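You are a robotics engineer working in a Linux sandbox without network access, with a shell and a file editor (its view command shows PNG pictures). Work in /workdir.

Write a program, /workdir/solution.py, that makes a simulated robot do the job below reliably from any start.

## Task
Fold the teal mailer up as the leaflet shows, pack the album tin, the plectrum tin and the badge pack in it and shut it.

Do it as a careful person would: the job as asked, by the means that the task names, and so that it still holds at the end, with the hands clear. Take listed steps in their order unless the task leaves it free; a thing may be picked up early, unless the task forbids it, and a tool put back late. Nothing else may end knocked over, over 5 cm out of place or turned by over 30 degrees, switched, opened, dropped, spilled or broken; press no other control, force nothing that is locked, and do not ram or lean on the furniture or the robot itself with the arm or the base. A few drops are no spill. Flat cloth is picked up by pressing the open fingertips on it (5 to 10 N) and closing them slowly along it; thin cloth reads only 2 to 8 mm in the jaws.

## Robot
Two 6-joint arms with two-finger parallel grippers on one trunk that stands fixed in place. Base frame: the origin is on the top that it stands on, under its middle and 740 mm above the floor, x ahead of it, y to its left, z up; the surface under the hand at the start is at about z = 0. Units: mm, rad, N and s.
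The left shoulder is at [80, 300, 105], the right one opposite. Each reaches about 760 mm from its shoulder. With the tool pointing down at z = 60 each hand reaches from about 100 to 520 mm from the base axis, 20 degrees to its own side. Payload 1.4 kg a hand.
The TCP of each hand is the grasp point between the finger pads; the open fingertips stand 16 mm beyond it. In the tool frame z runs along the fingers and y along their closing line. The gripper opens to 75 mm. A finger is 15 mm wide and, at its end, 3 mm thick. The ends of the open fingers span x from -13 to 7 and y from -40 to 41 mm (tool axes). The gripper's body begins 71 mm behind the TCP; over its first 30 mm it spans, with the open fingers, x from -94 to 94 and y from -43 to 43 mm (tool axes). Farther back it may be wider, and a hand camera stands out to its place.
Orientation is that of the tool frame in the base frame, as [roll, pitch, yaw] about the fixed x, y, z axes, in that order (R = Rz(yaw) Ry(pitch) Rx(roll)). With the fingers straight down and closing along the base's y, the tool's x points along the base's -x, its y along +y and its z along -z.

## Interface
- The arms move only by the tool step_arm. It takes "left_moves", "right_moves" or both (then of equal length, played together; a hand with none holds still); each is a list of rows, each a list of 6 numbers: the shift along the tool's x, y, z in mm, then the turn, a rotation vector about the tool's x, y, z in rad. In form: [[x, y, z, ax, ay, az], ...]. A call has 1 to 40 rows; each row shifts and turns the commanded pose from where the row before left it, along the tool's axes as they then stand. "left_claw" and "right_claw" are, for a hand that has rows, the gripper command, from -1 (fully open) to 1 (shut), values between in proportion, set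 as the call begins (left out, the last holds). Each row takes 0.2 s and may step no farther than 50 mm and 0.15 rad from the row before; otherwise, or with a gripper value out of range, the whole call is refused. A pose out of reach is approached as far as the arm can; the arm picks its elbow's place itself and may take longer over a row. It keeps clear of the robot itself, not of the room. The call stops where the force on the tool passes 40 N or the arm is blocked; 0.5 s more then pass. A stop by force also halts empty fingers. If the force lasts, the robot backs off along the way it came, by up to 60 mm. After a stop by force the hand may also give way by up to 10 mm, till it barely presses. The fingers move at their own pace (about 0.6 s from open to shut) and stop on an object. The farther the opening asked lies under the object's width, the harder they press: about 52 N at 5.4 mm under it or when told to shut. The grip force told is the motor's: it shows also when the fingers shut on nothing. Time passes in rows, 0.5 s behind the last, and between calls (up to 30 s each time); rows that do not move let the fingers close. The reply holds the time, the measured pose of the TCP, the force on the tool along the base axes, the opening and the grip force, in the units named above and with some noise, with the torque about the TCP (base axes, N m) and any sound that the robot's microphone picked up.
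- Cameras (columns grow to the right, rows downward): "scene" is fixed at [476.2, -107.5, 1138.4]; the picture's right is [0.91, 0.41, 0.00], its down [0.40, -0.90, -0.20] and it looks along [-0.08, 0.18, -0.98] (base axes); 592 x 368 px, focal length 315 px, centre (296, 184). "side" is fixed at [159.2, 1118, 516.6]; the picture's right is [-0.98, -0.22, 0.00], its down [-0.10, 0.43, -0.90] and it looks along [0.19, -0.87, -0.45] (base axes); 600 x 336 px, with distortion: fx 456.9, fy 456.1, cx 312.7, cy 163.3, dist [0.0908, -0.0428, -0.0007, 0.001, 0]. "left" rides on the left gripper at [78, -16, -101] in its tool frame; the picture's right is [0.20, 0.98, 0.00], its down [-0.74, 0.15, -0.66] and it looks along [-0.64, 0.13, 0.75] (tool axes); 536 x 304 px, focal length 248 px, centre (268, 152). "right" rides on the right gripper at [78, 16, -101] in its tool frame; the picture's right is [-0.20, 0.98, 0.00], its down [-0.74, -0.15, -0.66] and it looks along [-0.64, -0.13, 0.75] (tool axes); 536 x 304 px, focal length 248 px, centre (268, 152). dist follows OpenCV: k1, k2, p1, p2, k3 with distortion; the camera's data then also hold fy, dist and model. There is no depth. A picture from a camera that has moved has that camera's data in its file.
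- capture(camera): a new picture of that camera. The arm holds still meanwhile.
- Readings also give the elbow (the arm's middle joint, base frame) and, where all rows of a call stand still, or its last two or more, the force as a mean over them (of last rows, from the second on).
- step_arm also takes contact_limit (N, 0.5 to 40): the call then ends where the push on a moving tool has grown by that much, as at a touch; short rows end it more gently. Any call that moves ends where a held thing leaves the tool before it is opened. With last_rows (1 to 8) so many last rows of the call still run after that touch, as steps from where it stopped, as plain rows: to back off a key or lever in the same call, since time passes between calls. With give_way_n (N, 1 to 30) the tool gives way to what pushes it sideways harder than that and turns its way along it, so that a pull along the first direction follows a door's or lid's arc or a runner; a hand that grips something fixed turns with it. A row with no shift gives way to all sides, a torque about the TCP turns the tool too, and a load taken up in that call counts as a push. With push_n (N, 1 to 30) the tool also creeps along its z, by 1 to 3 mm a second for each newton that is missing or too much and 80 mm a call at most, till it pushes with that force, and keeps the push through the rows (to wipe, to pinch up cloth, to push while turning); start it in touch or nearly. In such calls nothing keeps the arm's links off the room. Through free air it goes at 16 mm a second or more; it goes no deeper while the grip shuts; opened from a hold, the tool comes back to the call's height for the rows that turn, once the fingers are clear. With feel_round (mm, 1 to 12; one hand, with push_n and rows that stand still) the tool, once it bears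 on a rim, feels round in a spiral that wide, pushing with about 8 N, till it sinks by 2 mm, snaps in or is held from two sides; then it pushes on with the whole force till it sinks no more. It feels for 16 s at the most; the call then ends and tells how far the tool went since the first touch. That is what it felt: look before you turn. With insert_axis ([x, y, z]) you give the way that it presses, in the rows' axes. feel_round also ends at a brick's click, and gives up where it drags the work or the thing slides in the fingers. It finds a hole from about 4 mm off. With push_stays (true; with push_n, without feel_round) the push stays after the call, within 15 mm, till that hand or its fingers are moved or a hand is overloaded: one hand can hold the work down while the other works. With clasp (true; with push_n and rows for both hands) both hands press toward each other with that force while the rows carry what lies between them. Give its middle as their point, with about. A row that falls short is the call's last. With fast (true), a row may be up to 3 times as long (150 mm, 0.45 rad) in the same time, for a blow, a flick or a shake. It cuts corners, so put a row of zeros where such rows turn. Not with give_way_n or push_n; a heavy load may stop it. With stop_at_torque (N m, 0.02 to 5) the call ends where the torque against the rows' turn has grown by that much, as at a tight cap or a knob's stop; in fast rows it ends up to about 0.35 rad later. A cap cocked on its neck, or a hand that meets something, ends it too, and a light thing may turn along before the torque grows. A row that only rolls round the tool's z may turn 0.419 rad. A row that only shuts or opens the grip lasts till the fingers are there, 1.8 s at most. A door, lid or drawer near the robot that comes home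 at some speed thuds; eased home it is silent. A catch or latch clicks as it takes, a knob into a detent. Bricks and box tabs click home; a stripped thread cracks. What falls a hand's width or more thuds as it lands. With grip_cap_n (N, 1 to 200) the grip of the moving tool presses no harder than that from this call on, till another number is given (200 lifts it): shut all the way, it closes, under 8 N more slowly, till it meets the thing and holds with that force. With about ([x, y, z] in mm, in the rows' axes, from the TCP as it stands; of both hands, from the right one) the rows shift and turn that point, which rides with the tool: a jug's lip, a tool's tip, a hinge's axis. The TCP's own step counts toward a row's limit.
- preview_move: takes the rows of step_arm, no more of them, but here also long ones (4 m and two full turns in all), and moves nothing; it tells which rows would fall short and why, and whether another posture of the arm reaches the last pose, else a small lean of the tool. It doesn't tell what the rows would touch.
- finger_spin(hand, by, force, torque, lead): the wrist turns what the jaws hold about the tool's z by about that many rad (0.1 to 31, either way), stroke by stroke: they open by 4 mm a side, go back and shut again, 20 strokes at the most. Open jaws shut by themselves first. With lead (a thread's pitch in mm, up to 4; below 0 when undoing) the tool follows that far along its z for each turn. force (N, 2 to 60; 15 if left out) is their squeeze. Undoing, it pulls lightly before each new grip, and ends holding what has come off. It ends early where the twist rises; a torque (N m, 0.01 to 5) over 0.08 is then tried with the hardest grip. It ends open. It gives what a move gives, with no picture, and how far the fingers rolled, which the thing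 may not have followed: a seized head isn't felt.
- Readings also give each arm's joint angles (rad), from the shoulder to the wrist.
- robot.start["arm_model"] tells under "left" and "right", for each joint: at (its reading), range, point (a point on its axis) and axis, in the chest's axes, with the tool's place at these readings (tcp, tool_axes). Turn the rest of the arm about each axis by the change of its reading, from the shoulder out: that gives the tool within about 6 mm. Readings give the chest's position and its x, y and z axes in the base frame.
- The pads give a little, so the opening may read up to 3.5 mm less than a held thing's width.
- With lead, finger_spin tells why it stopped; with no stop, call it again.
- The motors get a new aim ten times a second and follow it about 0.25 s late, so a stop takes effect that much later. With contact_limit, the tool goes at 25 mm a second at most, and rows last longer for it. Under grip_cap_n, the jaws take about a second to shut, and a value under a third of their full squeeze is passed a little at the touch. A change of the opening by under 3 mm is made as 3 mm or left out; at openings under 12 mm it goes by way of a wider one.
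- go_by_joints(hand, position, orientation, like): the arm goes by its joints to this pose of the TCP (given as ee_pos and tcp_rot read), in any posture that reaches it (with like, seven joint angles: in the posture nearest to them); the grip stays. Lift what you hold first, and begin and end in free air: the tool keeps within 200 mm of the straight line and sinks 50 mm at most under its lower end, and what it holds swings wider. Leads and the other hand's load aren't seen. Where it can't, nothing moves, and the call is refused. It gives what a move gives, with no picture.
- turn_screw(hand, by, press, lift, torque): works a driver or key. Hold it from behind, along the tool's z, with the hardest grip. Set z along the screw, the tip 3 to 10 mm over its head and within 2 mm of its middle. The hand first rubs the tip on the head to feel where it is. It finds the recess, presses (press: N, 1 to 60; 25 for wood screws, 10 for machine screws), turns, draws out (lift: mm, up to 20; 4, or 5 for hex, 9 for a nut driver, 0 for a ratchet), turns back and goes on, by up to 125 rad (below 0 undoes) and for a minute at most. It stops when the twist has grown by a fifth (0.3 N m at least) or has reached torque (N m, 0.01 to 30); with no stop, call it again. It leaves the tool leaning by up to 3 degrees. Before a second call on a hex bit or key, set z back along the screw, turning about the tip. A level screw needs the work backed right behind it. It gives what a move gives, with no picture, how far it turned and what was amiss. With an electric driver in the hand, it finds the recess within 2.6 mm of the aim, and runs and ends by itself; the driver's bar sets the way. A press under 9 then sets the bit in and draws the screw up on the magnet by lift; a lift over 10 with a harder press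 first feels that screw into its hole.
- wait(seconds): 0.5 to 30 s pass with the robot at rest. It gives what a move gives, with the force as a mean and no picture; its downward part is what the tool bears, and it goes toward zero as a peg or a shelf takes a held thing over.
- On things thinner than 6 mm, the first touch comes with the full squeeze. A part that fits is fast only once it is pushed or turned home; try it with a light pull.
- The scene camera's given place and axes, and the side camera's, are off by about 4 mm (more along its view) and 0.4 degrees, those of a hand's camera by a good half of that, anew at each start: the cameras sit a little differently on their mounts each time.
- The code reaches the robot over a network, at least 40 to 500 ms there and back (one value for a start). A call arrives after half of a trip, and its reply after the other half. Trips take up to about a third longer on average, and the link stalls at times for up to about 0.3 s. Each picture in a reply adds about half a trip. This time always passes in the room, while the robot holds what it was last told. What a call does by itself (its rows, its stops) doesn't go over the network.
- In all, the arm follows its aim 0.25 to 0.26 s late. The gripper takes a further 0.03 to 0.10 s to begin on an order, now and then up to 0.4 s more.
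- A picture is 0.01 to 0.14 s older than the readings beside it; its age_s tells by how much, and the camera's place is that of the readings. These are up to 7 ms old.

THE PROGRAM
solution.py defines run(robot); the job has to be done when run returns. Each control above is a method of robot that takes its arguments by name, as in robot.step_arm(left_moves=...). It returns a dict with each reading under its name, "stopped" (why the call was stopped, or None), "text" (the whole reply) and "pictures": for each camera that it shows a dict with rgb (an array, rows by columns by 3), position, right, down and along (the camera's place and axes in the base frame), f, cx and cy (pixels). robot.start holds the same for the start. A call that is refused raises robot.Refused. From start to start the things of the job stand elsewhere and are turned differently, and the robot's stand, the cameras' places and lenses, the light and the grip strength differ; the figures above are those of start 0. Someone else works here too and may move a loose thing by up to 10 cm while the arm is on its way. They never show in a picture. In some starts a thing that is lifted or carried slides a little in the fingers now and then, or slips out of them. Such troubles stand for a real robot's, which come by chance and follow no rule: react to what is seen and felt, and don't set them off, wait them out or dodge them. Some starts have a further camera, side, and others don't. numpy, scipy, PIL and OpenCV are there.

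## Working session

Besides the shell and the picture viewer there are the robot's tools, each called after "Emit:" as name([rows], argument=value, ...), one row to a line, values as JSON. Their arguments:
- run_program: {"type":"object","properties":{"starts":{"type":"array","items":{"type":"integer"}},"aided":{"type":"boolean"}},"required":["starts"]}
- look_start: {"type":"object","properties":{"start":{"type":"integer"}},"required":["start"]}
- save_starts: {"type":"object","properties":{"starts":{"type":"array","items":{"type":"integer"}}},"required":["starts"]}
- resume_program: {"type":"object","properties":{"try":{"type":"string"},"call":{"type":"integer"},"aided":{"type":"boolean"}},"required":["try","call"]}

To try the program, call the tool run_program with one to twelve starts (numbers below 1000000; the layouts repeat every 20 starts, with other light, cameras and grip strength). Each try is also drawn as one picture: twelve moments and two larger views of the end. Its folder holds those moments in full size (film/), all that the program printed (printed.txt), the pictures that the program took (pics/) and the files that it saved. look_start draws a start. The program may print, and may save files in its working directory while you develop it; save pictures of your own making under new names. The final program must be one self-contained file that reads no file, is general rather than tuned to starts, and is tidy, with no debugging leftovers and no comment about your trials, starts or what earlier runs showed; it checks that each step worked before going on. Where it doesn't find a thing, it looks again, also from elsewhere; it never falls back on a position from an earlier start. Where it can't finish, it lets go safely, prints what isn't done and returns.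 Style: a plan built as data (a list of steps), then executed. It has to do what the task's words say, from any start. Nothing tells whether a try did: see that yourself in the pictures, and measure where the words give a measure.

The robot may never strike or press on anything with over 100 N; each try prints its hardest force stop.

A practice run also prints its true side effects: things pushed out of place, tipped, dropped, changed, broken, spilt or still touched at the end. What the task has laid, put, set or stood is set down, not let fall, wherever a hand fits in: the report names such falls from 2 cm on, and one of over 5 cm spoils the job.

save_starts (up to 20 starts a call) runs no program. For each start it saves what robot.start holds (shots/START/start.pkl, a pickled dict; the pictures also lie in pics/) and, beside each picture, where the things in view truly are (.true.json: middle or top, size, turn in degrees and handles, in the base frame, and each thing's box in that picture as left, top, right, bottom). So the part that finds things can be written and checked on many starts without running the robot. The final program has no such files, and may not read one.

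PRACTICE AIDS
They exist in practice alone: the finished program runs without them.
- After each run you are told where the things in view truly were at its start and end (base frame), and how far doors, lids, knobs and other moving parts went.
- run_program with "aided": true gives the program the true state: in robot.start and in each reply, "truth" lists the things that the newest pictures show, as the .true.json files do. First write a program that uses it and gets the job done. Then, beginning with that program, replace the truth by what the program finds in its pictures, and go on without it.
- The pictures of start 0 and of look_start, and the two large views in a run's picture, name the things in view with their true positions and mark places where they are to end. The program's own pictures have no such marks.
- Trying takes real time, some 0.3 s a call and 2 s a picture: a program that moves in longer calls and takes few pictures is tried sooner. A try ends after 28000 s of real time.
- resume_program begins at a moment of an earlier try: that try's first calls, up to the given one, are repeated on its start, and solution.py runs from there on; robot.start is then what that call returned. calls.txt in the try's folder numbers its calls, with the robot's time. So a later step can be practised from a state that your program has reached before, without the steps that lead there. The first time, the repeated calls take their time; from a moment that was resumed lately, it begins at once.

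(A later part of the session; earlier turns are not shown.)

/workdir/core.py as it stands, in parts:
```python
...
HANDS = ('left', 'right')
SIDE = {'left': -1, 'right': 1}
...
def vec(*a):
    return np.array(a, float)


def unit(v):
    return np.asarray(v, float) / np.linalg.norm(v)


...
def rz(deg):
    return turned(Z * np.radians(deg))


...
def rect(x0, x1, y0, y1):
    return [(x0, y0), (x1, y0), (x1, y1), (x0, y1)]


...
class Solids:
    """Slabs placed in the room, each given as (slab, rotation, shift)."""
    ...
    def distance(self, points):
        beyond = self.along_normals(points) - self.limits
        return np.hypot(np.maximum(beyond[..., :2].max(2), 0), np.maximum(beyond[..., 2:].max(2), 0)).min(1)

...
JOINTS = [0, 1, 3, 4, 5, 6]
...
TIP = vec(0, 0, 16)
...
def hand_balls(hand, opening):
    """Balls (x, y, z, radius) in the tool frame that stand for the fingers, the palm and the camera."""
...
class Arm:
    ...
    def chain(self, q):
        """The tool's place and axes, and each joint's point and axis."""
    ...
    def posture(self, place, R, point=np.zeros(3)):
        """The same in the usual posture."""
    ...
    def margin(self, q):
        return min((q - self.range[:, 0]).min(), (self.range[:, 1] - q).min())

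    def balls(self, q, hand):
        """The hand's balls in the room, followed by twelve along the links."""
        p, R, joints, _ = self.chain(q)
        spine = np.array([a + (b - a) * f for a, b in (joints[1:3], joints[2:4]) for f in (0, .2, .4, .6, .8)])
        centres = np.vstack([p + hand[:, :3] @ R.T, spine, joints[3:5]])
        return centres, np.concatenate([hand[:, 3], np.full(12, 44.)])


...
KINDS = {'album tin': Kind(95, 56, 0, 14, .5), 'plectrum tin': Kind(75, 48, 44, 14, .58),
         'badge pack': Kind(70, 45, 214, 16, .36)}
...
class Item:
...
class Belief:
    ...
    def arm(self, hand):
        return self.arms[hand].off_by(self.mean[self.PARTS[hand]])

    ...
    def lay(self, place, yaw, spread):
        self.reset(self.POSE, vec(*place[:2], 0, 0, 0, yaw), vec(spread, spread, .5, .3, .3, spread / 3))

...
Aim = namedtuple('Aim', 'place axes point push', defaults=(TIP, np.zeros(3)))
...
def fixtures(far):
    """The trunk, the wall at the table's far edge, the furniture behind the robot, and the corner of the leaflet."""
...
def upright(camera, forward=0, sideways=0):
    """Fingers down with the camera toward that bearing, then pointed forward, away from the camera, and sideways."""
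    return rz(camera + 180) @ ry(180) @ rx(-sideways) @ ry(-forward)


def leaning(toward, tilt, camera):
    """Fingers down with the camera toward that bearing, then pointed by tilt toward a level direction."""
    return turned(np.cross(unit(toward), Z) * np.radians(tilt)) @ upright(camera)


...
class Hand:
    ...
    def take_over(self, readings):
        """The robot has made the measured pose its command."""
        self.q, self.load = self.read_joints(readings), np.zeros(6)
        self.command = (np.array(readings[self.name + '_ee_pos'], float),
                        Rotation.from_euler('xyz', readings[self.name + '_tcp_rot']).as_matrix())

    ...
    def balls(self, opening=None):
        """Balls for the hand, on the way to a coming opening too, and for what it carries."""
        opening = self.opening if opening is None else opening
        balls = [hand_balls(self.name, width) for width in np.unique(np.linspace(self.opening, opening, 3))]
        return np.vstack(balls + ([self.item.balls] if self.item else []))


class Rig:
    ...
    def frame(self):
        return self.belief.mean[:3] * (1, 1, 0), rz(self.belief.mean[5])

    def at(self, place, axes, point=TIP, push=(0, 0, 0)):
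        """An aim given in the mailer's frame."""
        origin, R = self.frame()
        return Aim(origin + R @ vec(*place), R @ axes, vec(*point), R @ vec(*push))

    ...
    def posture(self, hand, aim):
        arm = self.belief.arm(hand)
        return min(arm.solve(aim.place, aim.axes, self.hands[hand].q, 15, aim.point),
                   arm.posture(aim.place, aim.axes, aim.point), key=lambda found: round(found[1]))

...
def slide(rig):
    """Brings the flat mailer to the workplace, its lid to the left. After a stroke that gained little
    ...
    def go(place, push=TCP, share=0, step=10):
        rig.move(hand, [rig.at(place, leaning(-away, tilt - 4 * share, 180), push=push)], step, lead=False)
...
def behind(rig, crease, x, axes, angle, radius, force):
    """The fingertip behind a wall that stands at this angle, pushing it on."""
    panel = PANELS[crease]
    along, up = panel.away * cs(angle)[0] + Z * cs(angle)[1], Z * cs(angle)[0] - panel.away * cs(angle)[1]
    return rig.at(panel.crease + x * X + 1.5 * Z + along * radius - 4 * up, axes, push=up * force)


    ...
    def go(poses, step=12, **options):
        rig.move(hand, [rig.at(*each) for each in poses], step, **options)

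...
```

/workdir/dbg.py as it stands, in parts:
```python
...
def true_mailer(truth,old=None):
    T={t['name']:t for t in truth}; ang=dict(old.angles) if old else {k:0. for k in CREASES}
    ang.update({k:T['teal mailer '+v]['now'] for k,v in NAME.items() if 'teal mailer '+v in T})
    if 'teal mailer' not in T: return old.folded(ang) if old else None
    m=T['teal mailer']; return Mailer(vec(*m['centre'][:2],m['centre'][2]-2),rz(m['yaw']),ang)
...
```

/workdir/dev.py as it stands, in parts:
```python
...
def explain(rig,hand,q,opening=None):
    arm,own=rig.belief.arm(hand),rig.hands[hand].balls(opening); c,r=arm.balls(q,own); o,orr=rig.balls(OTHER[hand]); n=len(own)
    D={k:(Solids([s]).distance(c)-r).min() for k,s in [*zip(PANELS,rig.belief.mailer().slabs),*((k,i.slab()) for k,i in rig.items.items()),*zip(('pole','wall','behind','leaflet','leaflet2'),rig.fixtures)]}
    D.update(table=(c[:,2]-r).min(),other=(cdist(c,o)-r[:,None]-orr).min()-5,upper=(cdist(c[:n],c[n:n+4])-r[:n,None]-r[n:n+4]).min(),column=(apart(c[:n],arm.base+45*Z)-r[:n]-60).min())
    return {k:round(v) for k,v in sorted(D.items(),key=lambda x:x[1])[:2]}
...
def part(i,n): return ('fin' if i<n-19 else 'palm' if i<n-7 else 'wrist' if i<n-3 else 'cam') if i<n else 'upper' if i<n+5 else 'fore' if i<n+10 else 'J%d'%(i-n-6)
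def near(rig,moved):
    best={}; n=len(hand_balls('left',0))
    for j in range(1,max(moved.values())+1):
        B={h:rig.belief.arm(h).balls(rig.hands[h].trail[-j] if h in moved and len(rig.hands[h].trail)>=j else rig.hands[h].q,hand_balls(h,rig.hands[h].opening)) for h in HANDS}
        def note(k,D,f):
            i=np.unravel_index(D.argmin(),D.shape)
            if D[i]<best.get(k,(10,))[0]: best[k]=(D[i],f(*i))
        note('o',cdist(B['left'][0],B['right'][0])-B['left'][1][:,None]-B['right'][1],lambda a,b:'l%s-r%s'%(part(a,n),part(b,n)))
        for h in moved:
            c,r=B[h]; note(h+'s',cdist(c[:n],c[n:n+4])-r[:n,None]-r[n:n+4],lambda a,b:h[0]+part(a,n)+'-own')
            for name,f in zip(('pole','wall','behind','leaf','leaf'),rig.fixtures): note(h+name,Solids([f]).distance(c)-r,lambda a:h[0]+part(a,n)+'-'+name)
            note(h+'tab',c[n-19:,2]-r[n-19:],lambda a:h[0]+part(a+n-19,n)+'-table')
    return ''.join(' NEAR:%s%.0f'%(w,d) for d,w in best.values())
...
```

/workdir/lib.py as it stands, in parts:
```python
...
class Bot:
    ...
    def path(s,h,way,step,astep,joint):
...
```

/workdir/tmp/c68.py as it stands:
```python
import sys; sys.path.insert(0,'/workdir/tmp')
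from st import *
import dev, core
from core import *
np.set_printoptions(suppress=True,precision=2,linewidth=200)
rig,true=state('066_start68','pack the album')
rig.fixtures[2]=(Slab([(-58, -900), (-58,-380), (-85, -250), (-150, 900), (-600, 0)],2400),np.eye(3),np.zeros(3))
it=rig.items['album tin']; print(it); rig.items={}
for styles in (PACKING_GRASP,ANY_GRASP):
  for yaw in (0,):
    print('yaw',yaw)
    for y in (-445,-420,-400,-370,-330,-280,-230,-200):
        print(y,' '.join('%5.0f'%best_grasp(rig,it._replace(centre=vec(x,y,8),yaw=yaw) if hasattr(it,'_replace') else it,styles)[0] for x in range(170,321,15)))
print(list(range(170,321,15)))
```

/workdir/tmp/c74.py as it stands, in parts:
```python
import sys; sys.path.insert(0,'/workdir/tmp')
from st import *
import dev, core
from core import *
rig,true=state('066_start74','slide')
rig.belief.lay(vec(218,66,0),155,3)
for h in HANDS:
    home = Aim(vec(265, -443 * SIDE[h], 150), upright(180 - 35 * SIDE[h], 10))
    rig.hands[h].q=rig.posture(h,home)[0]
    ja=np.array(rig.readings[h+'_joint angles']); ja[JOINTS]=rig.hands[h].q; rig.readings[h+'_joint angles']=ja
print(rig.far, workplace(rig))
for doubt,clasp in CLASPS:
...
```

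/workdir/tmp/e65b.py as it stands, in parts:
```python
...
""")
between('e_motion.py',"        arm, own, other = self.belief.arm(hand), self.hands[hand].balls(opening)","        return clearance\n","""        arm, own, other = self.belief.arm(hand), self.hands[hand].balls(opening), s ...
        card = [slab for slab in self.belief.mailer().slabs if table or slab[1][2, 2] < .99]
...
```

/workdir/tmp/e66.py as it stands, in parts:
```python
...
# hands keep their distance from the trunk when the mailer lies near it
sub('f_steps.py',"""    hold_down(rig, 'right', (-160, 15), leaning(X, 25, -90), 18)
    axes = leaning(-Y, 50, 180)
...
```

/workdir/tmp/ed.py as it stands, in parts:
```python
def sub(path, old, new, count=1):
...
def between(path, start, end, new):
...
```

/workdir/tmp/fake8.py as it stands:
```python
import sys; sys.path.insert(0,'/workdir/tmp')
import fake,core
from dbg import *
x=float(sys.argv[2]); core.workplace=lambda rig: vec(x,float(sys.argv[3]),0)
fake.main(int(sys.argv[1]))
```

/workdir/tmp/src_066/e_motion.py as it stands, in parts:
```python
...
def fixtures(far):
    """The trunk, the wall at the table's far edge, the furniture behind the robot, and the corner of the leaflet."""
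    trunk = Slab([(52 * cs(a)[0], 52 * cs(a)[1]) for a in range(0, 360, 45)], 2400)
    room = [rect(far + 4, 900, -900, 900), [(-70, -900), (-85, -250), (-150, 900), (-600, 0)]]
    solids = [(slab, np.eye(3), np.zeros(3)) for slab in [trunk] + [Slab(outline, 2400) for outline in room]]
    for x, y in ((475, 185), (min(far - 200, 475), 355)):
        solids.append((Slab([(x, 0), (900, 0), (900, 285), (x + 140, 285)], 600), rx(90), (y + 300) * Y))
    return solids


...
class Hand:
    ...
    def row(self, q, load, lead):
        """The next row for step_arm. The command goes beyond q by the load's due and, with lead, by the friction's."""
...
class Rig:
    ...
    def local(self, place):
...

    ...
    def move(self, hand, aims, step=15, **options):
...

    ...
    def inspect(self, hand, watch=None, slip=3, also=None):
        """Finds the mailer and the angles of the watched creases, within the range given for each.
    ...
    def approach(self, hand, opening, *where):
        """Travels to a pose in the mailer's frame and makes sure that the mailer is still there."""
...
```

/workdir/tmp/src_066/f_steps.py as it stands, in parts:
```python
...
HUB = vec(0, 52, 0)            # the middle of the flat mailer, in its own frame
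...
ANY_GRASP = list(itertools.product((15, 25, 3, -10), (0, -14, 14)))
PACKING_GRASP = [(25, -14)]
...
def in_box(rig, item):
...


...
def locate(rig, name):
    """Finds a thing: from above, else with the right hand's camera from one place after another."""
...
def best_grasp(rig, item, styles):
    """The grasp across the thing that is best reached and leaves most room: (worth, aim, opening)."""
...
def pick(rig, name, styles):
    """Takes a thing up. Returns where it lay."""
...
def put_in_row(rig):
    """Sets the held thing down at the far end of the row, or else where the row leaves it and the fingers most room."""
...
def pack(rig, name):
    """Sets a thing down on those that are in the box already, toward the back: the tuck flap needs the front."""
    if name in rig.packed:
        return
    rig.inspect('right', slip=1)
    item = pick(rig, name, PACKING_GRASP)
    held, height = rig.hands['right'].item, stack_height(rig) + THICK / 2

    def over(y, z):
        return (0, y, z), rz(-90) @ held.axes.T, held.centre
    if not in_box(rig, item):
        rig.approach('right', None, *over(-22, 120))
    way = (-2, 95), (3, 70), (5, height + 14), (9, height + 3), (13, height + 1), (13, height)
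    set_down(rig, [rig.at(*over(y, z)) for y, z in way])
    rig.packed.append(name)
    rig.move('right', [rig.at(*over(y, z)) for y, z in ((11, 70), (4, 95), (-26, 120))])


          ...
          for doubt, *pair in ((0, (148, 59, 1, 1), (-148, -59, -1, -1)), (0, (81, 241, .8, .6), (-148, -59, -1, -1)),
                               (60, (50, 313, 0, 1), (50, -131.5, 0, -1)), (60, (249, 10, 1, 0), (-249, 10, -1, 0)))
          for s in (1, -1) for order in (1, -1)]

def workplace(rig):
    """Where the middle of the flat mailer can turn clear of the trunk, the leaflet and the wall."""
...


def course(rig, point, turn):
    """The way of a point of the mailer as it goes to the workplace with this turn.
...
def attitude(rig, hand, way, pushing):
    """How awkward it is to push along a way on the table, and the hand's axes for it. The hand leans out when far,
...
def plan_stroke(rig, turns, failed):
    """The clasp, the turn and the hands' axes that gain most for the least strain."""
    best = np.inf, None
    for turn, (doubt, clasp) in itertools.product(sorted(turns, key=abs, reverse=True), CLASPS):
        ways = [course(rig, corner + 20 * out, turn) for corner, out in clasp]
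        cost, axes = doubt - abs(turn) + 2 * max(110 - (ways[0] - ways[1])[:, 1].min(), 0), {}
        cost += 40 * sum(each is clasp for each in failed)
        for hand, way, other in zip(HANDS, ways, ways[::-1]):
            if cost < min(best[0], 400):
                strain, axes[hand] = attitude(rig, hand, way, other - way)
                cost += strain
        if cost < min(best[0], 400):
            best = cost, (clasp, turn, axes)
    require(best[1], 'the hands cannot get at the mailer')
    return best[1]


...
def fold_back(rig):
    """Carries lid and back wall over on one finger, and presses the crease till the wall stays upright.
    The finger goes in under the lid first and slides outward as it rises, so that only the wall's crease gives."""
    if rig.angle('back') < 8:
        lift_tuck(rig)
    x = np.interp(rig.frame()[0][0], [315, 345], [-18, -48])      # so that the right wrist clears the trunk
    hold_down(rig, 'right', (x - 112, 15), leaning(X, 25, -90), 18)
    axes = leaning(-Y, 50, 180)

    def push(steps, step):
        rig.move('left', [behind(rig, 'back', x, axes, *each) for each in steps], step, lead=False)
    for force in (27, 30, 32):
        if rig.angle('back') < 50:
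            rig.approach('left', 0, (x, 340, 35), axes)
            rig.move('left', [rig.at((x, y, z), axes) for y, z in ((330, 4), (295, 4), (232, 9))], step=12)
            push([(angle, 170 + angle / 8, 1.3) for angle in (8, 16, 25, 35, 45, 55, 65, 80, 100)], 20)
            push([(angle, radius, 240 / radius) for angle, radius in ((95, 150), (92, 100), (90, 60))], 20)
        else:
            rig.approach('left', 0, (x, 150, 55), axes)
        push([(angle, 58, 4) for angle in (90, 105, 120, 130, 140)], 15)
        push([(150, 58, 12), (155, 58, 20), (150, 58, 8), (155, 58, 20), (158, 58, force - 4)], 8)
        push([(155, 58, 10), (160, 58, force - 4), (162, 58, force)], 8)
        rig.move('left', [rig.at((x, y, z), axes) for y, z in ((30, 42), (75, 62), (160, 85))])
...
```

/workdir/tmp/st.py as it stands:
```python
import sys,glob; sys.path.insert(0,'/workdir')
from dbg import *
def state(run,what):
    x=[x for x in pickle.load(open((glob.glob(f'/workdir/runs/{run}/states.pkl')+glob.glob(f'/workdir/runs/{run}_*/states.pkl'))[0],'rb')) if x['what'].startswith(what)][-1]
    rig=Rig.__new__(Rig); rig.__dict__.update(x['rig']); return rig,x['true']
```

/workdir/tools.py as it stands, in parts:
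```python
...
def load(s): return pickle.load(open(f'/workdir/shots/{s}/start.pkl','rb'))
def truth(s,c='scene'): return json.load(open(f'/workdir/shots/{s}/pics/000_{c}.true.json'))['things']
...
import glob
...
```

```bash
cd /workdir && sed -i "s/it._replace(centre=vec(x,y,8),yaw=yaw) if hasattr(it,'_replace') else it/Item(it.name,(x,y,8),yaw)/; s/print(it);/print(it.centre,it.yaw);/; s/for yaw in (0,)/for yaw in (0,90)/" tmp/c68.py && python tmp/c68.py; grep -n "^KINDS" -A6 src/*.py
```

```text
[ 248.99 -419.73    8.  ] 179.86041259765625
yaw 0
-445    15    15    15    15    15    15    15    15    15    15    15
-420    15    15    15    15    15    15    15    15    15    15    15
-400     4    13    11    12    14    15    15    15    15    15    15
-370   -17   -11   -14   -14   -11    -7    -8    -6    -1     7    15
-330   -53   -39   -36   -41   -37   -35   -35   -35   -29   -17    -4
-280   -47   -38   -35   -35   -35   -35   -35   -35   -35   -24   -10
-230   -38   -35   -30   -23   -30   -31   -27   -21   -13    -3     9
-200     1     8     7    10     6     2     2     4     4     3     3
yaw 90
-445   -17    -9     2    15    15    15    15    15    15    15    15
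-420   -31   -19    -5     9    15    15    15    15    15    15    15
-400   -37   -21    -6     9    15    15    15    15    15    15    15
-370   -52   -18    -2    13    15    15    15    15    15    15    15
-330   -65   -36    -3     9    11    12    14    15    15    15    15
-280   -51   -24    -7    -1     3     7     9    11    12    13    15
-230   -54   -25    -1    12    14    15    15    15    15    15    15
-200   -38   -22    -5     9    15    15    15    15    15    15    12
yaw 0
-445    15    15    15    15    15    15    15    15    15    15    15
-420    15    15    15    15    15    15    15    15    15    15    15
-400    14    14    14    15    15    15    15    15    15    15    15
-370     3    11    13    13    14    14    15    15    15    15    15
-330   -16    -4     8    11    13    14    14    15    15    15    15
-280    -8     3    11    12    12    14    14    15    15    15    15
-230    12    14    14    14    14    14    15    15    15    13     6
-200    14    14    14    12     9     4     4     3     3     3     2
yaw 90
-445    15    15    15    15    15    15    15    15    15    15    15
-420    15    15    15    15    15    15    15    15    15    15    15
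-400    14    14    15    15    15    15    15    15    15    15    15
-370    14    14    14    15    15    15    15    15    15    15    15
-330     9    12    13    14    15    15    15    15    15    15    15
-280     9    11    13    14    15    15    15    15    15    15    15
-230    13    14    14    14    15    15    15    15    15    15    14
-200    14    14    13    15    15    15    15    15    15    14    13
[170, 185, 200, 215, 230, 245, 260, 275, 290, 305, 320]
src/c_view.py:182:KINDS = {'album tin': Kind(95, 56, 0, 14, .5), 'plectrum tin': Kind(75, 48, 44, 14, .58),
src/c_view.py-183-         'badge pack': Kind(70, 45, 214, 16, .36)}
src/c_view.py-184-TABLE = (vec(-40, -530), vec(740, 450))
src/c_view.py-185-
src/c_view.py-186-
src/c_view.py-187-class Item:
src/c_view.py-188-    def __init__(self, name, centre, yaw):
```

```bash
cd /workdir && cat > tmp/chair.py <<'E'
import json,cv2,numpy as np
tiles=[]
for s in range(20):
    for k in (s,s+20):
        d=json.load(open(f'shots/{k}/pics/000_side.json')); im=cv2.imread(f'shots/{k}/pics/000_side.png')
        R=np.array([d['right'],d['down'],d['along']]); K=np.array([[d['f'],0,d['cx']],[0,d.get('fy',d['f']),d['cy']],[0,0,1]])
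        def pr(P): return cv2.projectPoints((np.array(P,float)-d['position'])@R.T,np.zeros(3),np.zeros(3),K,np.array(d.get('dist',[0]*5),float))[0][:,0]
        c=pr([(-80,-450,250)])[0]
        if 30<c[0]<570 and 20<c[1]<330:
            im=np.clip(im*1.8,0,255).astype('u1')
            for x,col in ((-80,(0,0,255)),(-40,(0,255,255))):
                a,b=pr([(x,-450,100),(x,-450,420)]).astype(int); cv2.line(im,tuple(a),tuple(b),col,1)
            t=cv2.getRectSubPix(im,(100,130),tuple(map(float,c))); t=cv2.resize(t,None,fx=1.6,fy=1.6); cv2.putText(t,str(k),(2,14),0,.5,(255,255,255)); tiles.append(t); break
while len(tiles)%8: tiles.append(tiles[0]*0)
cv2.imwrite('tmp/v.png',np.vstack([np.hstack(tiles[i:i+8]) for i in range(0,len(tiles),8)]))
E
python tmp/chair.py
```

```text
(no output)
```

View /workdir/tmp/v.png

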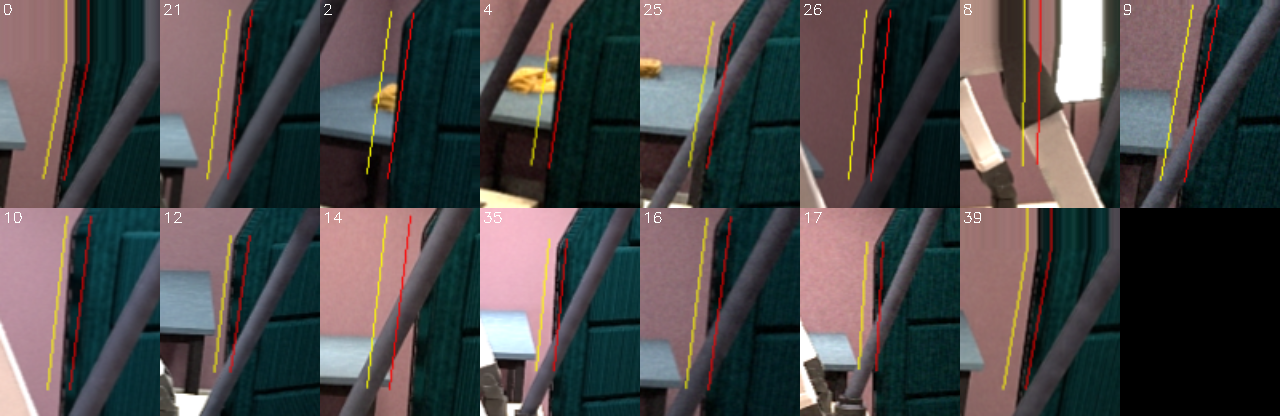

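```bash
cd /workdir && cat > tmp/c68b.py <<'E'
import sys; sys.path.insert(0,'/workdir/tmp')
from st import *
import dev, core
from core import *
np.set_printoptions(suppress=True,precision=0,linewidth=200)
for run in ('066_start68','066_start74','066_start77'):
  try: rig,true=state(run,'fold up the back')
  except IndexError: continue
  print(run,rig.far,rig.frame()[0],rig.belief.mean[5])
  x = np.interp(rig.frame()[0][0], [315, 345], [-18, -48]); arm=rig.belief.arm('left'); n=len(hand_balls('left',0))
  for name,axes in (('now',leaning(-Y,50,180)),('rz10',rz(10)@leaning(-Y,50,180)),('rz20',rz(20)@leaning(-Y,50,180)),('cam160',leaning(-Y,50,160)),('cam200',leaning(-Y,50,200))):
    out=[]
    for aim in [rig.at((x,y,z),axes) for y,z in ((340,35),(330,4),(295,4),(232,9))]+[behind(rig,'back',x,axes,a,170+a/8,0) for a in (16,35,55)]:
        q,miss=arm.posture(aim.place,aim.axes,TIP); c,r=arm.balls(q,hand_balls('left',0)); D=np.array([Solids([f]).distance(c)-r for f in rig.fixtures[3:]])
        k,i=np.unravel_index(D.argmin(),D.shape); out.append(f'{D.min():.0f}({k},{dev.part(i,n)},m{arm.margin(q):.2f},{miss:.0f})')
        if name=='now' and len(out)==2: print(arm.chain(q)[2][2:].round().tolist())
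    print(name,*out)
E
python tmp/c68b.py; grep -o '"name": "mailer leaflet"[^}]*' shots/8/pics/000_scene.true.json shots/14/pics/000_scene.true.json shots/17/pics/000_scene.true.json
```

```text
066_start68 582.0 [331. -98.  -0.] -0.7150340449636452
[[178.0, 328.0, 350.0], [368.0, 377.0, 192.0], [383.0, 381.0, 110.0], [346.0, 345.0, 99.0]]
now 17(1,J5,m0.44,0) 3(1,J5,m0.60,0) 6(1,J5,m0.66,0) 57(1,J5,m0.65,0) 73(1,J5,m0.65,0) 108(1,J5,m0.67,0) 150(0,palm,m0.70,0)
rz10 30(1,palm,m0.61,0) 22(1,palm,m0.66,0) 29(1,J5,m0.65,0) 69(1,J5,m0.64,0) 86(1,J5,m0.69,0) 122(1,J5,m0.71,0) 163(0,palm,m0.78,0)
rz20 45(1,palm,m0.65,0) 33(1,palm,m0.65,0) 51(1,palm,m0.58,0) 90(1,J5,m0.49,0) 108(1,J5,m0.56,0) 143(1,J5,m0.69,0) 178(0,palm,m0.84,0)
cam160 24(1,J5,m0.44,0) 11(1,J5,m0.60,0) 17(1,J5,m0.66,0) 71(1,J5,m0.66,0) 87(1,J5,m0.66,0) 122(1,J5,m0.67,0) 160(0,palm,m0.71,0)
cam200 14(1,J5,m0.45,0) 0(1,J5,m0.61,0) 1(1,J5,m0.67,0) 46(1,J5,m0.65,0) 62(1,J5,m0.65,0) 97(1,J5,m0.66,0) 148(1,J5,m0.69,0)
066_start77 734.0 [342. -94.   0.] -2.7966111752323766
[[189.0, 332.0, 339.0], [387.0, 381.0, 191.0], [400.0, 385.0, 108.0], [363.0, 348.0, 99.0]]
now 83(0,palm,m0.31,0) 70(0,palm,m0.46,0) 72(0,palm,m0.59,0) 77(0,palm,m0.63,0) 93(0,palm,m0.63,0) 117(0,palm,m0.60,0) 142(0,palm,m0.57,0)
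rz10 97(0,palm,m0.49,0) 84(0,palm,m0.65,0) 86(0,palm,m0.64,0) 91(0,palm,m0.65,0) 107(0,palm,m0.65,0) 131(0,palm,m0.67,0) 154(0,palm,m0.72,0)
rz20 113(0,palm,m0.64,0) 100(0,palm,m0.64,0) 102(0,palm,m0.64,0) 107(0,palm,m0.59,0) 123(0,palm,m0.65,0) 147(0,palm,m0.74,0) 169(0,palm,m0.81,0)
cam160 89(0,palm,m0.31,0) 76(0,palm,m0.46,0) 77(0,palm,m0.59,0) 82(0,palm,m0.63,0) 98(0,palm,m0.63,0) 123(0,palm,m0.59,0) 152(0,palm,m0.56,0)
cam200 81(0,J5,m0.32,0) 68(0,J5,m0.47,0) 69(0,J5,m0.60,0) 77(0,J5,m0.63,0) 93(0,J5,m0.63,0) 120(0,J5,m0.61,0) 144(0,palm,m0.58,0)
shots/14/pics/000_scene.true.json:"name": "mailer leaflet", "centre": [579.0, 455.0, 133.0], "size": [420.0, 193.0, 265.0], "yaw": -90.0, "tilt": 0, "foot_top_z": [0.0, 265.0], "box": [177, 0, 310, 128]
```

```bash
cd /workdir/tmp && cat > e067.py <<'E'
from ed import *
sub('e_motion.py','''    room = [rect(far + 4, 900, -900, 900), [(-70, -900), (-85, -250), (-150, 900), (-600, 0)]]
''','''    room = [rect(far + 4, 900, -900, 900), [(-70, -900), (-85, -250), (-150, 900), (-600, 0)],
            rect(-600, -46, -900, -390)]
''')
sub('f_steps.py','''    axes = leaning(-Y, 50, 180)

    def push(steps, step):''','''    axes = leaning(-Y, 50, 180)
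    entry = rz(np.interp(rig.far, [590, 640], [14, 0])) @ axes      # so that the left wrist clears the leaflet

    def push(steps, step):''')
sub('f_steps.py','''            rig.approach('left', 0, (x, 340, 35), axes)
            rig.move('left', [rig.at((x, y, z), axes) for y, z in ((330, 4), (295, 4), (232, 9))], step=12)''','''            rig.approach('left', 0, (x, 340, 35), entry)
            rig.move('left', [rig.at((x, y, z), entry) for y, z in ((330, 4), (295, 4), (232, 9))], step=12)''')
sub('f_steps.py','''    rig.inspect('right', slip=1)
    item = pick(rig, name, PACKING_GRASP)
''','''    rig.inspect('right', slip=1)
    item = locate(rig, name)
    if best_grasp(rig, item, PACKING_GRASP)[0] < 2 and not in_box(rig, item):
        pick(rig, name, ANY_GRASP)
        put_in_row(rig)
    item = pick(rig, name, PACKING_GRASP)
''')
sub('f_steps.py','''    """Sets a thing down on those that are in the box already, toward the back: the tuck flap needs the front."""''',
'''    """Sets a thing down on those that are in the box already, toward the back: the tuck flap needs the front.
    One that lies where the hand cannot take it as packing needs is first laid back in the row."""''')
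sub('f_steps.py','''                               (60, (50, 313, 0, 1), (50, -131.5, 0, -1)), (60, (249, 10, 1, 0), (-249, 10, -1, 0)))
''','''                               (60, (50, 313, 0, 1), (50, -131.5, 0, -1)), (60, (249, 10, 1, 0), (-249, 10, -1, 0)),
                               (100, (81, 241, .8, .6), (-50, -131.5, 0, -1)), (100, (148, -59, 1, -1), (-50, 313, 0, 1)),
                               (110, (81, 241, .8, .6), (50, -131.5, 0, -1)))
''')
sub('f_steps.py','''    """The clasp, the turn and the hands' axes that gain most for the least strain."""
    best = np.inf, None
''','''    """The clasp, the turn and the hands' axes that gain most for the least strain. It counts against a clasp
    if the mailer has to go a way that neither finger can push it."""
    best, shift = np.inf, rig.local(workplace(rig)) - HUB
''')
sub('f_steps.py','''        cost += 40 * sum(each is clasp for each in failed)
''','''        cost += 40 * sum(each is clasp for each in failed)
        cost += np.abs(shift) @ np.all([out * shift >= 0 for _, out in clasp], 0)
''')
E
cat ed.py; python e067.py; cd ..; sed -i "s/('pole','wall','behind','leaflet','leaflet2')/('pole','wall','behind','chair','leaflet','leaflet2')/; s/('pole','wall','behind','leaf','leaf')/('pole','wall','behind','chair','leaf','leaf')/" dev.py; python build.py; grep -n "^CLASPS" -B3 -A7 core.py; cat tmp/fake.py | head -70
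```

```text
def sub(path, old, new, count=1):
    s=open('/workdir/src/'+path).read()
    assert s.count(old)>=1, (path, old[:60])
    assert count!=1 or s.count(old)==1, ('many', path, old[:60])
    open('/workdir/src/'+path,'w').write(s.replace(old,new))
def between(path, start, end, new):
    s=open('/workdir/src/'+path).read(); i=s.index(start); j=s.index(end,i) if end else len(s)
    open('/workdir/src/'+path,'w').write(s[:i]+new+s[j:])
1381-
1382-# Pairs of places on the flat mailer's outline for two fingertips, each as (x, y, and the way out of it), after
1383-# how unsure the hold is: inner corners cage the mailer, plain edges hold it by friction.
1384:CLASPS = [(doubt, [(vec(s * x, y, 0), unit([s * out_x, out_y, 0])) for x, y, out_x, out_y in pair[::order]])
1385-          for doubt, *pair in ((0, (148, 59, 1, 1), (-148, -59, -1, -1)), (0, (81, 241, .8, .6), (-148, -59, -1, -1)),
1386-                               (60, (50, 313, 0, 1), (50, -131.5, 0, -1)), (60, (249, 10, 1, 0), (-249, 10, -1, 0)),
1387-                               (100, (81, 241, .8, .6), (-50, -131.5, 0, -1)), (100, (148, -59, 1, -1), (-50, 313, 0, 1)),
1388-                               (110, (81, 241, .8, .6), (50, -131.5, 0, -1)))
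1389-          for s in (1, -1) for order in (1, -1)]
1390-
1391-
"""kinematic dry run with a rendered mailer: catches code errors, reach and room problems"""
import sys,os; sys.path.insert(0,'/workdir'); os.makedirs('/tmp/dry',exist_ok=True); os.chdir('/tmp/dry')
if os.path.exists('log.txt'): os.remove('log.txt')
import dev, core
from dbg import *
from tools import load,truth
class Fake:
    def go_by_joints(s,**k): return dict(s.S)
    class Refused(Exception): pass
    def __init__(s,n):
        s.start=load(n); s.S=dict(s.start); s.arm={h:Arm(s.S['arm_model'][h],vec(0,0,105)) for h in HANDS}; s.q={h:np.array(s.S[h+'_joint angles'])[JOINTS] for h in HANDS}
        s.pose={h:(np.array(s.S[h+'_ee_pos']),Rotation.from_euler('xyz',s.S[h+'_tcp_rot']).as_matrix()) for h in HANDS}; s.T={t['name']:t for t in truth(n)}; s.t=0; s.worst=0
    def capture(s,camera): return {'pictures':{camera:s.start['pictures'][camera]}}
    def step_arm(s,**k):
        rig=dev.SPY.rig
        for h in HANDS:
            for r in k.get(h+'_moves',[]):
                assert np.linalg.norm(r[:3])<=50 and np.linalg.norm(r[3:])<=.15
                p,R=s.pose[h]; s.pose[h]=(p+R@r[:3],R@turned(r[3:])); s.q[h],e=s.arm[h].solve(*s.pose[h],s.q[h])
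            if h+'_moves' in k:
                H=rig.hands[h]; m=min(s.arm[h].margin(q) for q in H.trail[-len(k[h+'_moves']):])
                if m<.06: dev.SPY.log('   MARGIN',h,round(m,2),np.minimum(H.q-H.arm.range[:,0],H.arm.range[:,1]-H.q).round(2))
                s.S[h+'_joint angles']=list(np.insert(H.q,2,0)); s.S[h+'_ee_pos']=s.pose[h][0]; s.n=len(k[h+'_moves'])
            if h+'_claw' in k:
                w=37.5*(1-k[h+'_claw']); near=[i for i in rig.items.values() if apart(i.centre,s.pose[h][0])<40]
                s.S[h+'_gripper_width']=max(w,near[0].kind.width if near else 5.7 if 'wing' in dev.SPY.where() else 2.3)
        s.t+=.2*s.n+.5; s.S.update(t=s.t,text='t: 1\nheard: click, click' if k.get('grip_cap_n')==8 else 't: 1'); return dict(s.S)
def main(n,until=None):
    F=Fake(n); m=true_mailer(truth(n)); st={'n':0}
    def search(B,view,reach,turn):
        if turn==180: B.lay(m.place,m.yaw,3)
    def absorb(B,views,watch): B.tally[:]=50; B.cov=np.diag(np.minimum(np.diag(B.cov),1)); return True
    items={k:Item(k,F.T[k]['centre'],F.T[k]['yaw']) for k in KINDS if k in F.T}
    for k,p in zip(KINDS,((330,-330),(450,-300),(400,-200))): items.setdefault(k,Item(k,(*p,8),30))
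    rel=core.set_down
    def release(rig,aims):
        H=rig.hands['right']; items[H.item[0]]=Item(H.item[0],(*aims[-1].place[:2],8),0); rel(rig,aims)
    def draw_near(rig,item):
        dn(rig,item); items[item.name]=Item(item.name,item.centre-100*unit((item.centre-rig.hands['right'].arm.base)*(1,1,0)),item.yaw)
    dn=core.draw_near; core.draw_near=draw_near
    Belief.search=search; Belief.absorb=absorb; core.spot=lambda v,name,z=0:copy.copy(items[name]); core.set_down=release
    dev.go(F,until=until); core.set_down=rel; core.draw_near=dn
if __name__=='__main__':
    for n in sys.argv[2:]: main(int(n),sys.argv[1] or None)
```

```bash
cd /workdir/tmp && cat > e067b.py <<'E'
from ed import *
between('f_steps.py','CLASPS = [','\n\ndef workplace','''PAIRS = [(0, (148, 59, 1, 1), (-148, -59, -1, -1)), (0, (81, 241, .8, .6), (-148, -59, -1, -1)),
         (60, (50, 313, 0, 1), (50, -131.5, 0, -1)), (60, (249, 10, 1, 0), (-249, 10, -1, 0)),
         (100, (81, 241, .8, .6), (-50, -131.5, 0, -1)), (100, (148, -59, 1, -1), (-50, 313, 0, 1)),
         (110, (81, 241, .8, .6), (50, -131.5, 0, -1))]
CLASPS = [(doubt, [(vec(s * x, y, 0), unit([s * out_x, out_y, 0])) for x, y, out_x, out_y in pair[::order]])
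          for doubt, *pair in PAIRS for s in (1, -1) for order in (1, -1)]
''')
E
python e067b.py; cd ..; python build.py; cat > tmp/first.py <<'E'
import sys; sys.path.insert(0,'/workdir/tmp')
from st import *
import dev, core, time
from core import *
from tools import load,truth
from multiprocessing import Pool
def one(n):
    rig,_=state('066_start74','slide')
    T={t['name']:t for t in truth(n)}; m=true_mailer(truth(n))
    rig.far={8:584,14:684}.get(n,734); rig.fixtures=fixtures(rig.far)
    rig.belief.lay(m.place,m.yaw,3)
    for h in HANDS:
        home = Aim(vec(265, -443 * SIDE[h], 150), upright(180 - 35 * SIDE[h], 10))
        rig.hands[h].q=rig.posture(h,home)[0]
        ja=np.array(rig.readings[h+'_joint angles']); ja[JOINTS]=rig.hands[h].q; rig.readings[h+'_joint angles']=ja
    row=rig.items; rig.items={k:Item(k,T[k]['centre'],T[k]['yaw']) for k in KINDS if k in T}
    w=[(round(best_grasp(rig,i,ANY_GRASP)[0]),*i.centre[:2].round()) for i in rig.items.values()]; rig.items=row
    shift=rig.local(workplace(rig))-HUB; res=[]
    for doubt,clasp in CLASPS:
        ways = [course(rig, corner + 20 * out, 0) for corner, out in clasp]
        c0=doubt+2 * max(110 - (ways[0] - ways[1])[:, 1].min(), 0); sl=np.abs(shift) @ np.all([out * shift >= 0 for _, out in clasp], 0)
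        if c0<400: res.append((round(c0+sl+sum(attitude(rig,h,w,o-w)[0] for h,w,o in zip(HANDS,ways,ways[::-1]))),doubt,round(sl),*[tuple(int(v) for v in c[:2]) for c,o in clasp]))
    return f'{n} {m.place[:2].round()} {m.yaw:.0f} '+' '.join(str(r).replace(' ','') for r in sorted(res)[:3])+'\n      '+' '.join('%d@%d,%d'%x for x in w)
with Pool(4) as p: print('\n'.join(p.map(one,range(20))))
E
nproc; time python tmp/first.py; python tmp/c74.py | tail -12
```

```text
2
0 [213.  84.] -88 (7,0,0,(-148,59),(148,-59)) (139,60,72,(-249,10),(249,10)) (139,60,72,(-249,10),(249,10))
      15@390,-226 3@542,-287 15@487,-135
1 [294. 111.] 75 (8,0,0,(148,59),(-148,-59)) (101,0,0,(148,-59),(-148,59)) (501,0,0,(81,241),(-148,-59))
      15@399,-215 15@449,-325 15@525,-218
2 [416.  39.] -93 (5,0,0,(-148,-59),(148,59)) (99,0,0,(-148,-59),(81,241)) (223,60,121,(-249,10),(249,10))
      15@189,-181 -3@548,-227 15@302,-261
3 [217.  71.] -27 (7,0,0,(-81,241),(148,-59)) (106,100,0,(-81,241),(50,-131)) (187,110,0,(-81,241),(-50,-131))
      15@269,-165 -31@581,-293 15@459,-163
4 [173. 106.] -122 (11,0,0,(-148,-59),(148,59)) (12,0,0,(-148,-59),(81,241)) (134,100,0,(-148,-59),(50,313))
      13@178,-232 15@440,-322 15@312,-217
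5 [342.  38.] -79 (5,0,0,(-148,59),(148,-59)) (7,0,0,(-148,-59),(148,59)) (94,0,0,(-148,-59),(81,241))
      15@323,-285 15@446,-351 14@560,-186
6 [372.  46.] 86 (2,0,0,(148,59),(-148,-59)) (6,0,0,(81,241),(-148,-59)) (90,60,29,(249,10),(-249,10))
      15@336,-316 13@110,-139 -22@555,-98
7 [304. 211.] 156 (76,0,0,(148,-59),(-81,241)) (112,0,0,(148,-59),(-148,59)) (180,100,0,(148,-59),(-50,313))
      15@331,-138 -62@627,-93 15@508,-142
8 [257. 158.] 8 (108,60,47,(-50,313),(-50,-131)) (108,60,47,(50,313),(50,-131)) (205,100,47,(-50,313),(148,-59))
      15@126,-158 15@274,-218 15@250,-64
9 [393.  31.] -4 (51,0,0,(-148,59),(148,-59)) (52,0,0,(-81,241),(148,-59)) (62,0,0,(148,59),(-148,-59))
      15@478,-208 15@409,-322 15@220,-146
10 [328.  80.] 20 (7,0,0,(81,241),(-148,-59)) (95,60,33,(50,313),(50,-131)) (101,100,0,(81,241),(-50,-131))
      15@518,-331 15@285,-162 14@577,-73
11 [382. 129.] 132 (5,0,0,(148,-59),(-148,59)) (7,0,0,(148,-59),(-81,241)) (83,0,0,(148,59),(-148,-59))
      15@376,-341 15@421,-141 1@574,-215
12 [218.  58.] -3 (18,0,0,(-148,59),(148,-59)) (191,60,130,(50,313),(50,-131)) (197,60,130,(-50,313),(-50,-131))
      14@245,-298 15@413,-234 15@429,-117
13 [221. 106.] -137 (1,0,0,(-148,-59),(81,241)) (6,0,0,(-148,-59),(148,59)) (96,60,21,(50,-131),(50,313))
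      13@172,-215 15@321,-294 14@573,-65
14 [185. 136.] 175 (51,0,0,(-148,-59),(81,241)) (122,100,0,(-50,-131),(81,241)) (249,60,173,(-50,-131),(-50,313))
      14@243,-288 15@354,-378 15@346,-175
15 [346.  16.] 37 (7,0,0,(81,241),(-148,-59)) (9,0,0,(148,59),(-148,-59)) (84,0,0,(-81,241),(148,-59))
      15@278,-255 15@376,-351 15@472,-194
16 [371. 120.] 13 (6,0,0,(81,241),(-148,-59)) (98,0,0,(-81,241),(148,-59)) (102,100,0,(81,241),(-50,-131))
      15@261,-226 15@377,-272 14@506,-113
17 [310. 102.] -95 (6,0,0,(-148,-59),(148,59)) (6,0,0,(-148,59),(148,-59)) (67,0,0,(-148,-59),(81,241))
      13@199,-232 15@345,-228 15@492,-181
18 [296. 179.] 179 (106,100,0,(-50,-131),(81,241)) (116,60,50,(-50,-131),(-50,313)) (122,110,0,(50,-131),(81,241))
      15@244,-201 15@445,-129 -28@585,-63
19 [268. 130.] -114 (4,0,0,(-148,-59),(148,59)) (6,0,0,(-148,59),(148,-59)) (12,0,0,(-148,-59),(81,241))
      15@531,-295 15@295,-163 15@494,-134
[[81.0, 241.0], [-50.0, -131.5]] 929 None [[[23.0, -122.0], [169.0, -196.0]], [[327.0, 182.0], [473.0, 108.0]]]
[[-50.0, -131.5], [81.0, 241.0]] 100 [3, 2471] [[[327.0, 182.0], [473.0, 108.0]], [[23.0, -122.0], [169.0, -196.0]]]
[[-81.0, 241.0], [50.0, -131.5]] 1177 None [[[199.0, -204.0], [345.0, -278.0]], [[237.0, 224.0], [383.0, 151.0]]]
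[[50.0, -131.5], [-81.0, 241.0]] 100 [6, 5] [[[237.0, 224.0], [383.0, 151.0]], [[199.0, -204.0], [345.0, -278.0]]]
[[148.0, -59.0], [-50.0, 313.0]] 100 [465, 501] [[[102.0, 201.0], [248.0, 127.0]], [[123.0, -257.0], [269.0, -331.0]]]
[[-50.0, 313.0], [148.0, -59.0]] 1235 None [[[123.0, -257.0], [269.0, -331.0]], [[102.0, 201.0], [248.0, 127.0]]]
[[-148.0, -59.0], [50.0, 313.0]] 100 [62, 1409] [[[396.0, 64.0], [542.0, -10.0]], [[32.0, -215.0], [178.0, -289.0]]]
[[50.0, 313.0], [-148.0, -59.0]] 877 None [[[32.0, -215.0], [178.0, -289.0]], [[396.0, 64.0], [542.0, -10.0]]]
[[81.0, 241.0], [50.0, -131.5]] 1023 None [[[23.0, -122.0], [169.0, -196.0]], [[237.0, 224.0], [383.0, 151.0]]]
[[50.0, -131.5], [81.0, 241.0]] 110 [6, 2471] [[[237.0, 224.0], [383.0, 151.0]], [[23.0, -122.0], [169.0, -196.0]]]
[[-81.0, 241.0], [-50.0, -131.5]] 1103 None [[[199.0, -204.0], [345.0, -278.0]], [[327.0, 182.0], [473.0, 108.0]]]
[[-50.0, -131.5], [-81.0, 241.0]] 110 [3, 5] [[[327.0, 182.0], [473.0, 108.0]], [[199.0, -204.0], [345.0, -278.0]]]
real	0m14.158s
user	0m25.017s
sys	0m0.166s
```

```bash
cd /workdir && (python tmp/fake.py "" 14 2>&1 | tail -3; grep -n "chair\|!!\|TIGHT\|MARGIN" /tmp/dry/log.txt | cut -c1-170; python tmp/fake8.py 8 331 -48 2>&1 | tail -3; grep -n "chair\|!!\|TIGHT\|MARGIN\|leaf" /tmp/dry/log.txt | cut -c1-170); cat > solution.py <<'E'
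import sys; sys.path.insert(0,'/workdir')
import dev, core
from core import *
def run(robot):
    if robot.start['t']>0:
        def resumed(rig):
            rig.readings=robot.start
            for h in rig.hands.values(): h.take_over(robot.start); h.opening=robot.start[h.name+'_gripper_width']; h.trail=[]
            rig.belief.lay(vec(218,66,0),155,6); slide(rig)
        plan=[p if p[1] is not slide else (p[0],resumed) for p in core.PLAN]
        dev.go(robot,src='066_start74',tries=1,plan=plan,until='line the cameras up there')
E
```

```text
!53 'float' object is not subscriptable.
FAILED slide the mailer into place
53 
40:53 !! Trying to slide the mailer into place: 'float' object is not subscriptable. Traceback (most recent call last):
!53 'float' object is not subscriptable.
FAILED slide the mailer into place
53 
40:53 !! Trying to slide the mailer into place: 'float' object is not subscriptable. Traceback (most recent call last):
```

```bash
cd /workdir && tail -22 /tmp/dry/log.txt | cut -c1-170; grep -n "PAIRS" core.py dev.py dbg.py
```

```text
43 pick>take_aim>travel  r[-57,-357,90] e[0,0,-0] F[1,-0,0] w75.0/0 
45 pick  r[-33,-377,4] e[0,-0,0] F[1,-0,0] w68.0/0 
46 pick>grip  r[-33,-377,4] e[0,-0,0] F[1,-0,0] w48.0/0 
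47 pick  r[-33,-377,46] e[-0,-0,-0] F[1,-0,0] 
49 put_in_row>travel  r[-92,-571,43] e[0,-0,0] F[1,-0,0] 
50 put_in_row>set_down  r[-92,-571,5] e[0,0,0] F[1,-0,0] 
51 put_in_row>set_down>grip  r[-92,-571,5] e[0,0,0] F[1,-0,0] w60.0/0 
52 put_in_row  r[-123,-566,91] e[-0,0,0] F[1,-0,0] 
53 ## slide the mailer into place t=78  14:38
53 !! Trying to slide the mailer into place: 'float' object is not subscriptable. Traceback (most recent call last):
  File "/workdir/core.py", line 2028, in perform
    action(rig, *arguments)
    ~~~~~~^^^^^^^^^^^^^^^^^
  File "/workdir/core.py", line 1495, in slide
    clasp, turn, axes = plan_stroke(rig, turns, failed)
                        ~~~~~~~~~~~^^^^^^^^^^^^^^^^^^^^
  File "/workdir/core.py", line 1437, in plan_stroke
    if cost < min(best[0], 400):
                  ~~~~^^^
TypeError: 'float' object is not subscriptable

53 ## END t=78 cpu=12 
core.py:1384:PAIRS = [(0, (148, 59, 1, 1), (-148, -59, -1, -1)), (0, (81, 241, .8, .6), (-148, -59, -1, -1)),
core.py:1389:          for doubt, *pair in PAIRS for s in (1, -1) for order in (1, -1)]
```

```bash
cd /workdir && sed -i 's/    best, shift = np.inf, rig.local(workplace(rig)) - HUB/    best, shift = (np.inf, None), rig.local(workplace(rig)) - HUB/' src/f_steps.py && python build.py && (python tmp/fake.py "" 14 2>&1 | tail -3; grep -n "chair\|!!\|TIGHT\|MARGIN" /tmp/dry/log.txt | cut -c1-170; python tmp/fake8.py 8 331 -48 2>&1 | tail -3; grep -n "chair\|!!\|TIGHT\|MARGIN\|leaf" /tmp/dry/log.txt | cut -c1-170)
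```

```text
401 
96:136    TIGHT left {'other': -64, 'floor': 35} [317. -72.  54.]
156:222    TIGHT left {'other': 7, 'front': 28} [241.  35. 118.]
194:278    TIGHT right {'other': 6, 'front': 33} [254. -75. 119.]
224:319    TIGHT right {'other': -54, 'front': 36} [282. -20. 130.]

380 
45:60 stroke  l[95,53,-5] e[-0,-0,0] F[0,0,0] r[95,-404,-5] e[-0,0,0] F[1,-0,0] NEAR:lpalm-leaf9 
82:114    TIGHT left {'other': -64, 'floor': 35} [306. -65.  55.]
134:189 sweep_finger  l[-56,64,25] e[-0,-0,0] F[-0,0,0] NEAR:lpalm-leaf5 
143:201    TIGHT left {'other': 7, 'front': 28} [241.  13. 118.]
154:218    MARGIN right 0.05 [2.6 1.7 1.3 0.1 0.7 0.3]
182:257    TIGHT right {'other': 6, 'chair': 33} [254. -97. 119.]
212:298    TIGHT right {'other': -54, 'front': 36} [282. -42. 130.]
258:363 tilt_lid  l[-58,16,100] e[0,-0,0] F[-0,0,0] r[25,-12,93] e[0,0,-0] F[0,1,0] NEAR:rfore-chair9 
259:364 tuck_in  r[25,-12,98] e[-0,-0,0] F[0,1,0] w62.0/0 NEAR:rfore-chair8 
260:365 tuck_in  r[60,-25,143] e[0,-0,0] F[0,1,0] NEAR:rfore-chair5 
263:369 travel  r[55,-11,153] e[-0,0,0] F[0,1,0] NEAR:rfore-chair9 
```

Emit:
resume_program(try="066_start74", call=83, aided=true)

```text
start 74: the program ran to its end; ended at 254 s after 88 calls; force stops 1, the hardest at 40 N; side effects: none; picture: runs/067_start74/film.png
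truly, at the start (base frame, mm): teal mailer middle [185.0, 136.0, 2.0], turned 175.0 degrees; album tin middle [243.0, -288.0, 8.0], turned -178.0 degrees; teal mailer inside top [185.0, 132.0, 3.0], turned 175.0 degrees; plectrum tin middle [354.0, -378.0, 8.0], turned 104.0 degrees; badge pack middle [346.0, -175.0, 8.0], turned -4.0 degrees; teal mailer left front ear middle [314.0, 220.0, 2.0], turned to -0.0 degrees (shut 90.0, open 0.0); teal mailer left inner wall middle [399.0, 119.0, 2.0], turned to 0.0 degrees (shut 90.0, open 0.0); teal mailer left wall top middle [360.0, 122.0, 2.0], turned to 0.0 degrees (shut 90.0, open 0.0); teal mailer left outer wall middle [320.0, 125.0, 2.0], turned to -0.0 degrees (shut 90.0, open 0.0); mailer leaflet middle [579.0, 455.0, 133.0], turned -90.0 degrees; teal mailer front wall middle [193.0, 231.0, 2.0], turned to 0.0 degrees (shut 90.0, open 0.0); teal mailer left lid wing middle [284.0, -62.0, 2.0], turned to 0.0 degrees (shut 90.0, open 0.0); teal mailer left back ear middle [299.0, 32.0, 2.0], turned to 0.0 degrees (shut 90.0, open 0.0); teal mailer tuck flap middle [163.0, -143.0, 2.0], turned to -0.0 degrees (shut 90.0, open 0.0); teal mailer right front ear middle [72.0, 240.0, 2.0], turned to -0.0 degrees (shut 90.0, open 0.0); teal mailer lid middle [170.0, -53.0, 2.0], turned to -0.0 degrees (shut 90.0, open 0.0)
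truly, at the end (base frame, mm): teal mailer middle [358.0, -109.0, 2.0], turned 4.0 degrees; album tin middle [294.0, -416.0, 8.0], turned -179.0 degrees; teal mailer inside top [358.0, -105.0, 3.0], turned 4.0 degrees; plectrum tin middle [399.0, -414.0, 8.0], turned -178.0 degrees; badge pack middle [493.0, -413.0, 8.0], turned 0.0 degrees; teal mailer left front ear middle [243.0, -211.0, 2.0], turned to 0.0 degrees (shut 90.0, open 0.0); teal mailer right lid wing middle [459.0, 87.0, 2.0], turned to 0.1 degrees (shut 90.0, open 0.0); teal mailer left wall top middle [184.0, -121.0, 2.0], turned to 0.2 degrees (shut 90.0, open 0.0); teal mailer tuck flap middle [339.0, 170.0, 2.0], turned to 0.1 degrees (shut 90.0, open 0.0); teal mailer left outer wall middle [223.0, -118.0, 2.0], turned to 0.0 degrees (shut 90.0, open 0.0); teal mailer left inner wall middle [145.0, -124.0, 2.0], turned to 0.0 degrees (shut 90.0, open 0.0); teal mailer lid middle [345.0, 80.0, 2.0], turned to -0.0 degrees (shut 90.0, open 0.0); teal mailer front wall middle [365.0, -204.0, 2.0], turned to 0.1 degrees (shut 90.0, open 0.0); teal mailer right back ear middle [473.0, -7.0, 2.0], turned to 0.4 degrees (shut 90.0, open 0.0); teal mailer left back ear middle [231.0, -24.0, 2.0], turned to 0.1 degrees (shut 90.0, open 0.0); teal mailer back wall middle [352.0, -14.0, 2.0], turned to 0.0 degrees (shut 90.0, open 0.0)
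truly, parts that move: teal mailer left front ear turns from 90 (shut) to 0 (open) degrees: -0 at the start, -0 to 0.2 on the way, 0 at the end; teal mailer left inner wall turns from 90 (shut) to 0 (open) degrees: 0 at the start, 0 to 0.1 on the way, 0 at the end; teal mailer left wall top turns from 90 (shut) to 0 (open) degrees: 0 at the start, 0 to 0.3 on the way, 0.2 at the end; teal mailer left outer wall turns from 90 (shut) to 0 (open) degrees: -0 at the start, -0 to 0.1 on the way, 0 at the end; teal mailer front wall turns from 90 (shut) to 0 (open) degrees: 0 at the start, -0.1 to 0.2 on the way, 0.1 at the end; teal mailer left lid wing turns from 90 (shut) to 0 (open) degrees: 0 at the start, 0 to 0.1 on the way, 0 at the end; teal mailer left back ear turns from 90 (shut) to 0 (open) degrees: 0 at the start, 0 to 0.6 on the way, 0.1 at the end; teal mailer tuck flap turns from 90 (shut) to 0 (open) degrees: -0 at the start, -0 to 0.1 on the way, 0.1 at the end

143  @358,-109,0,4
```

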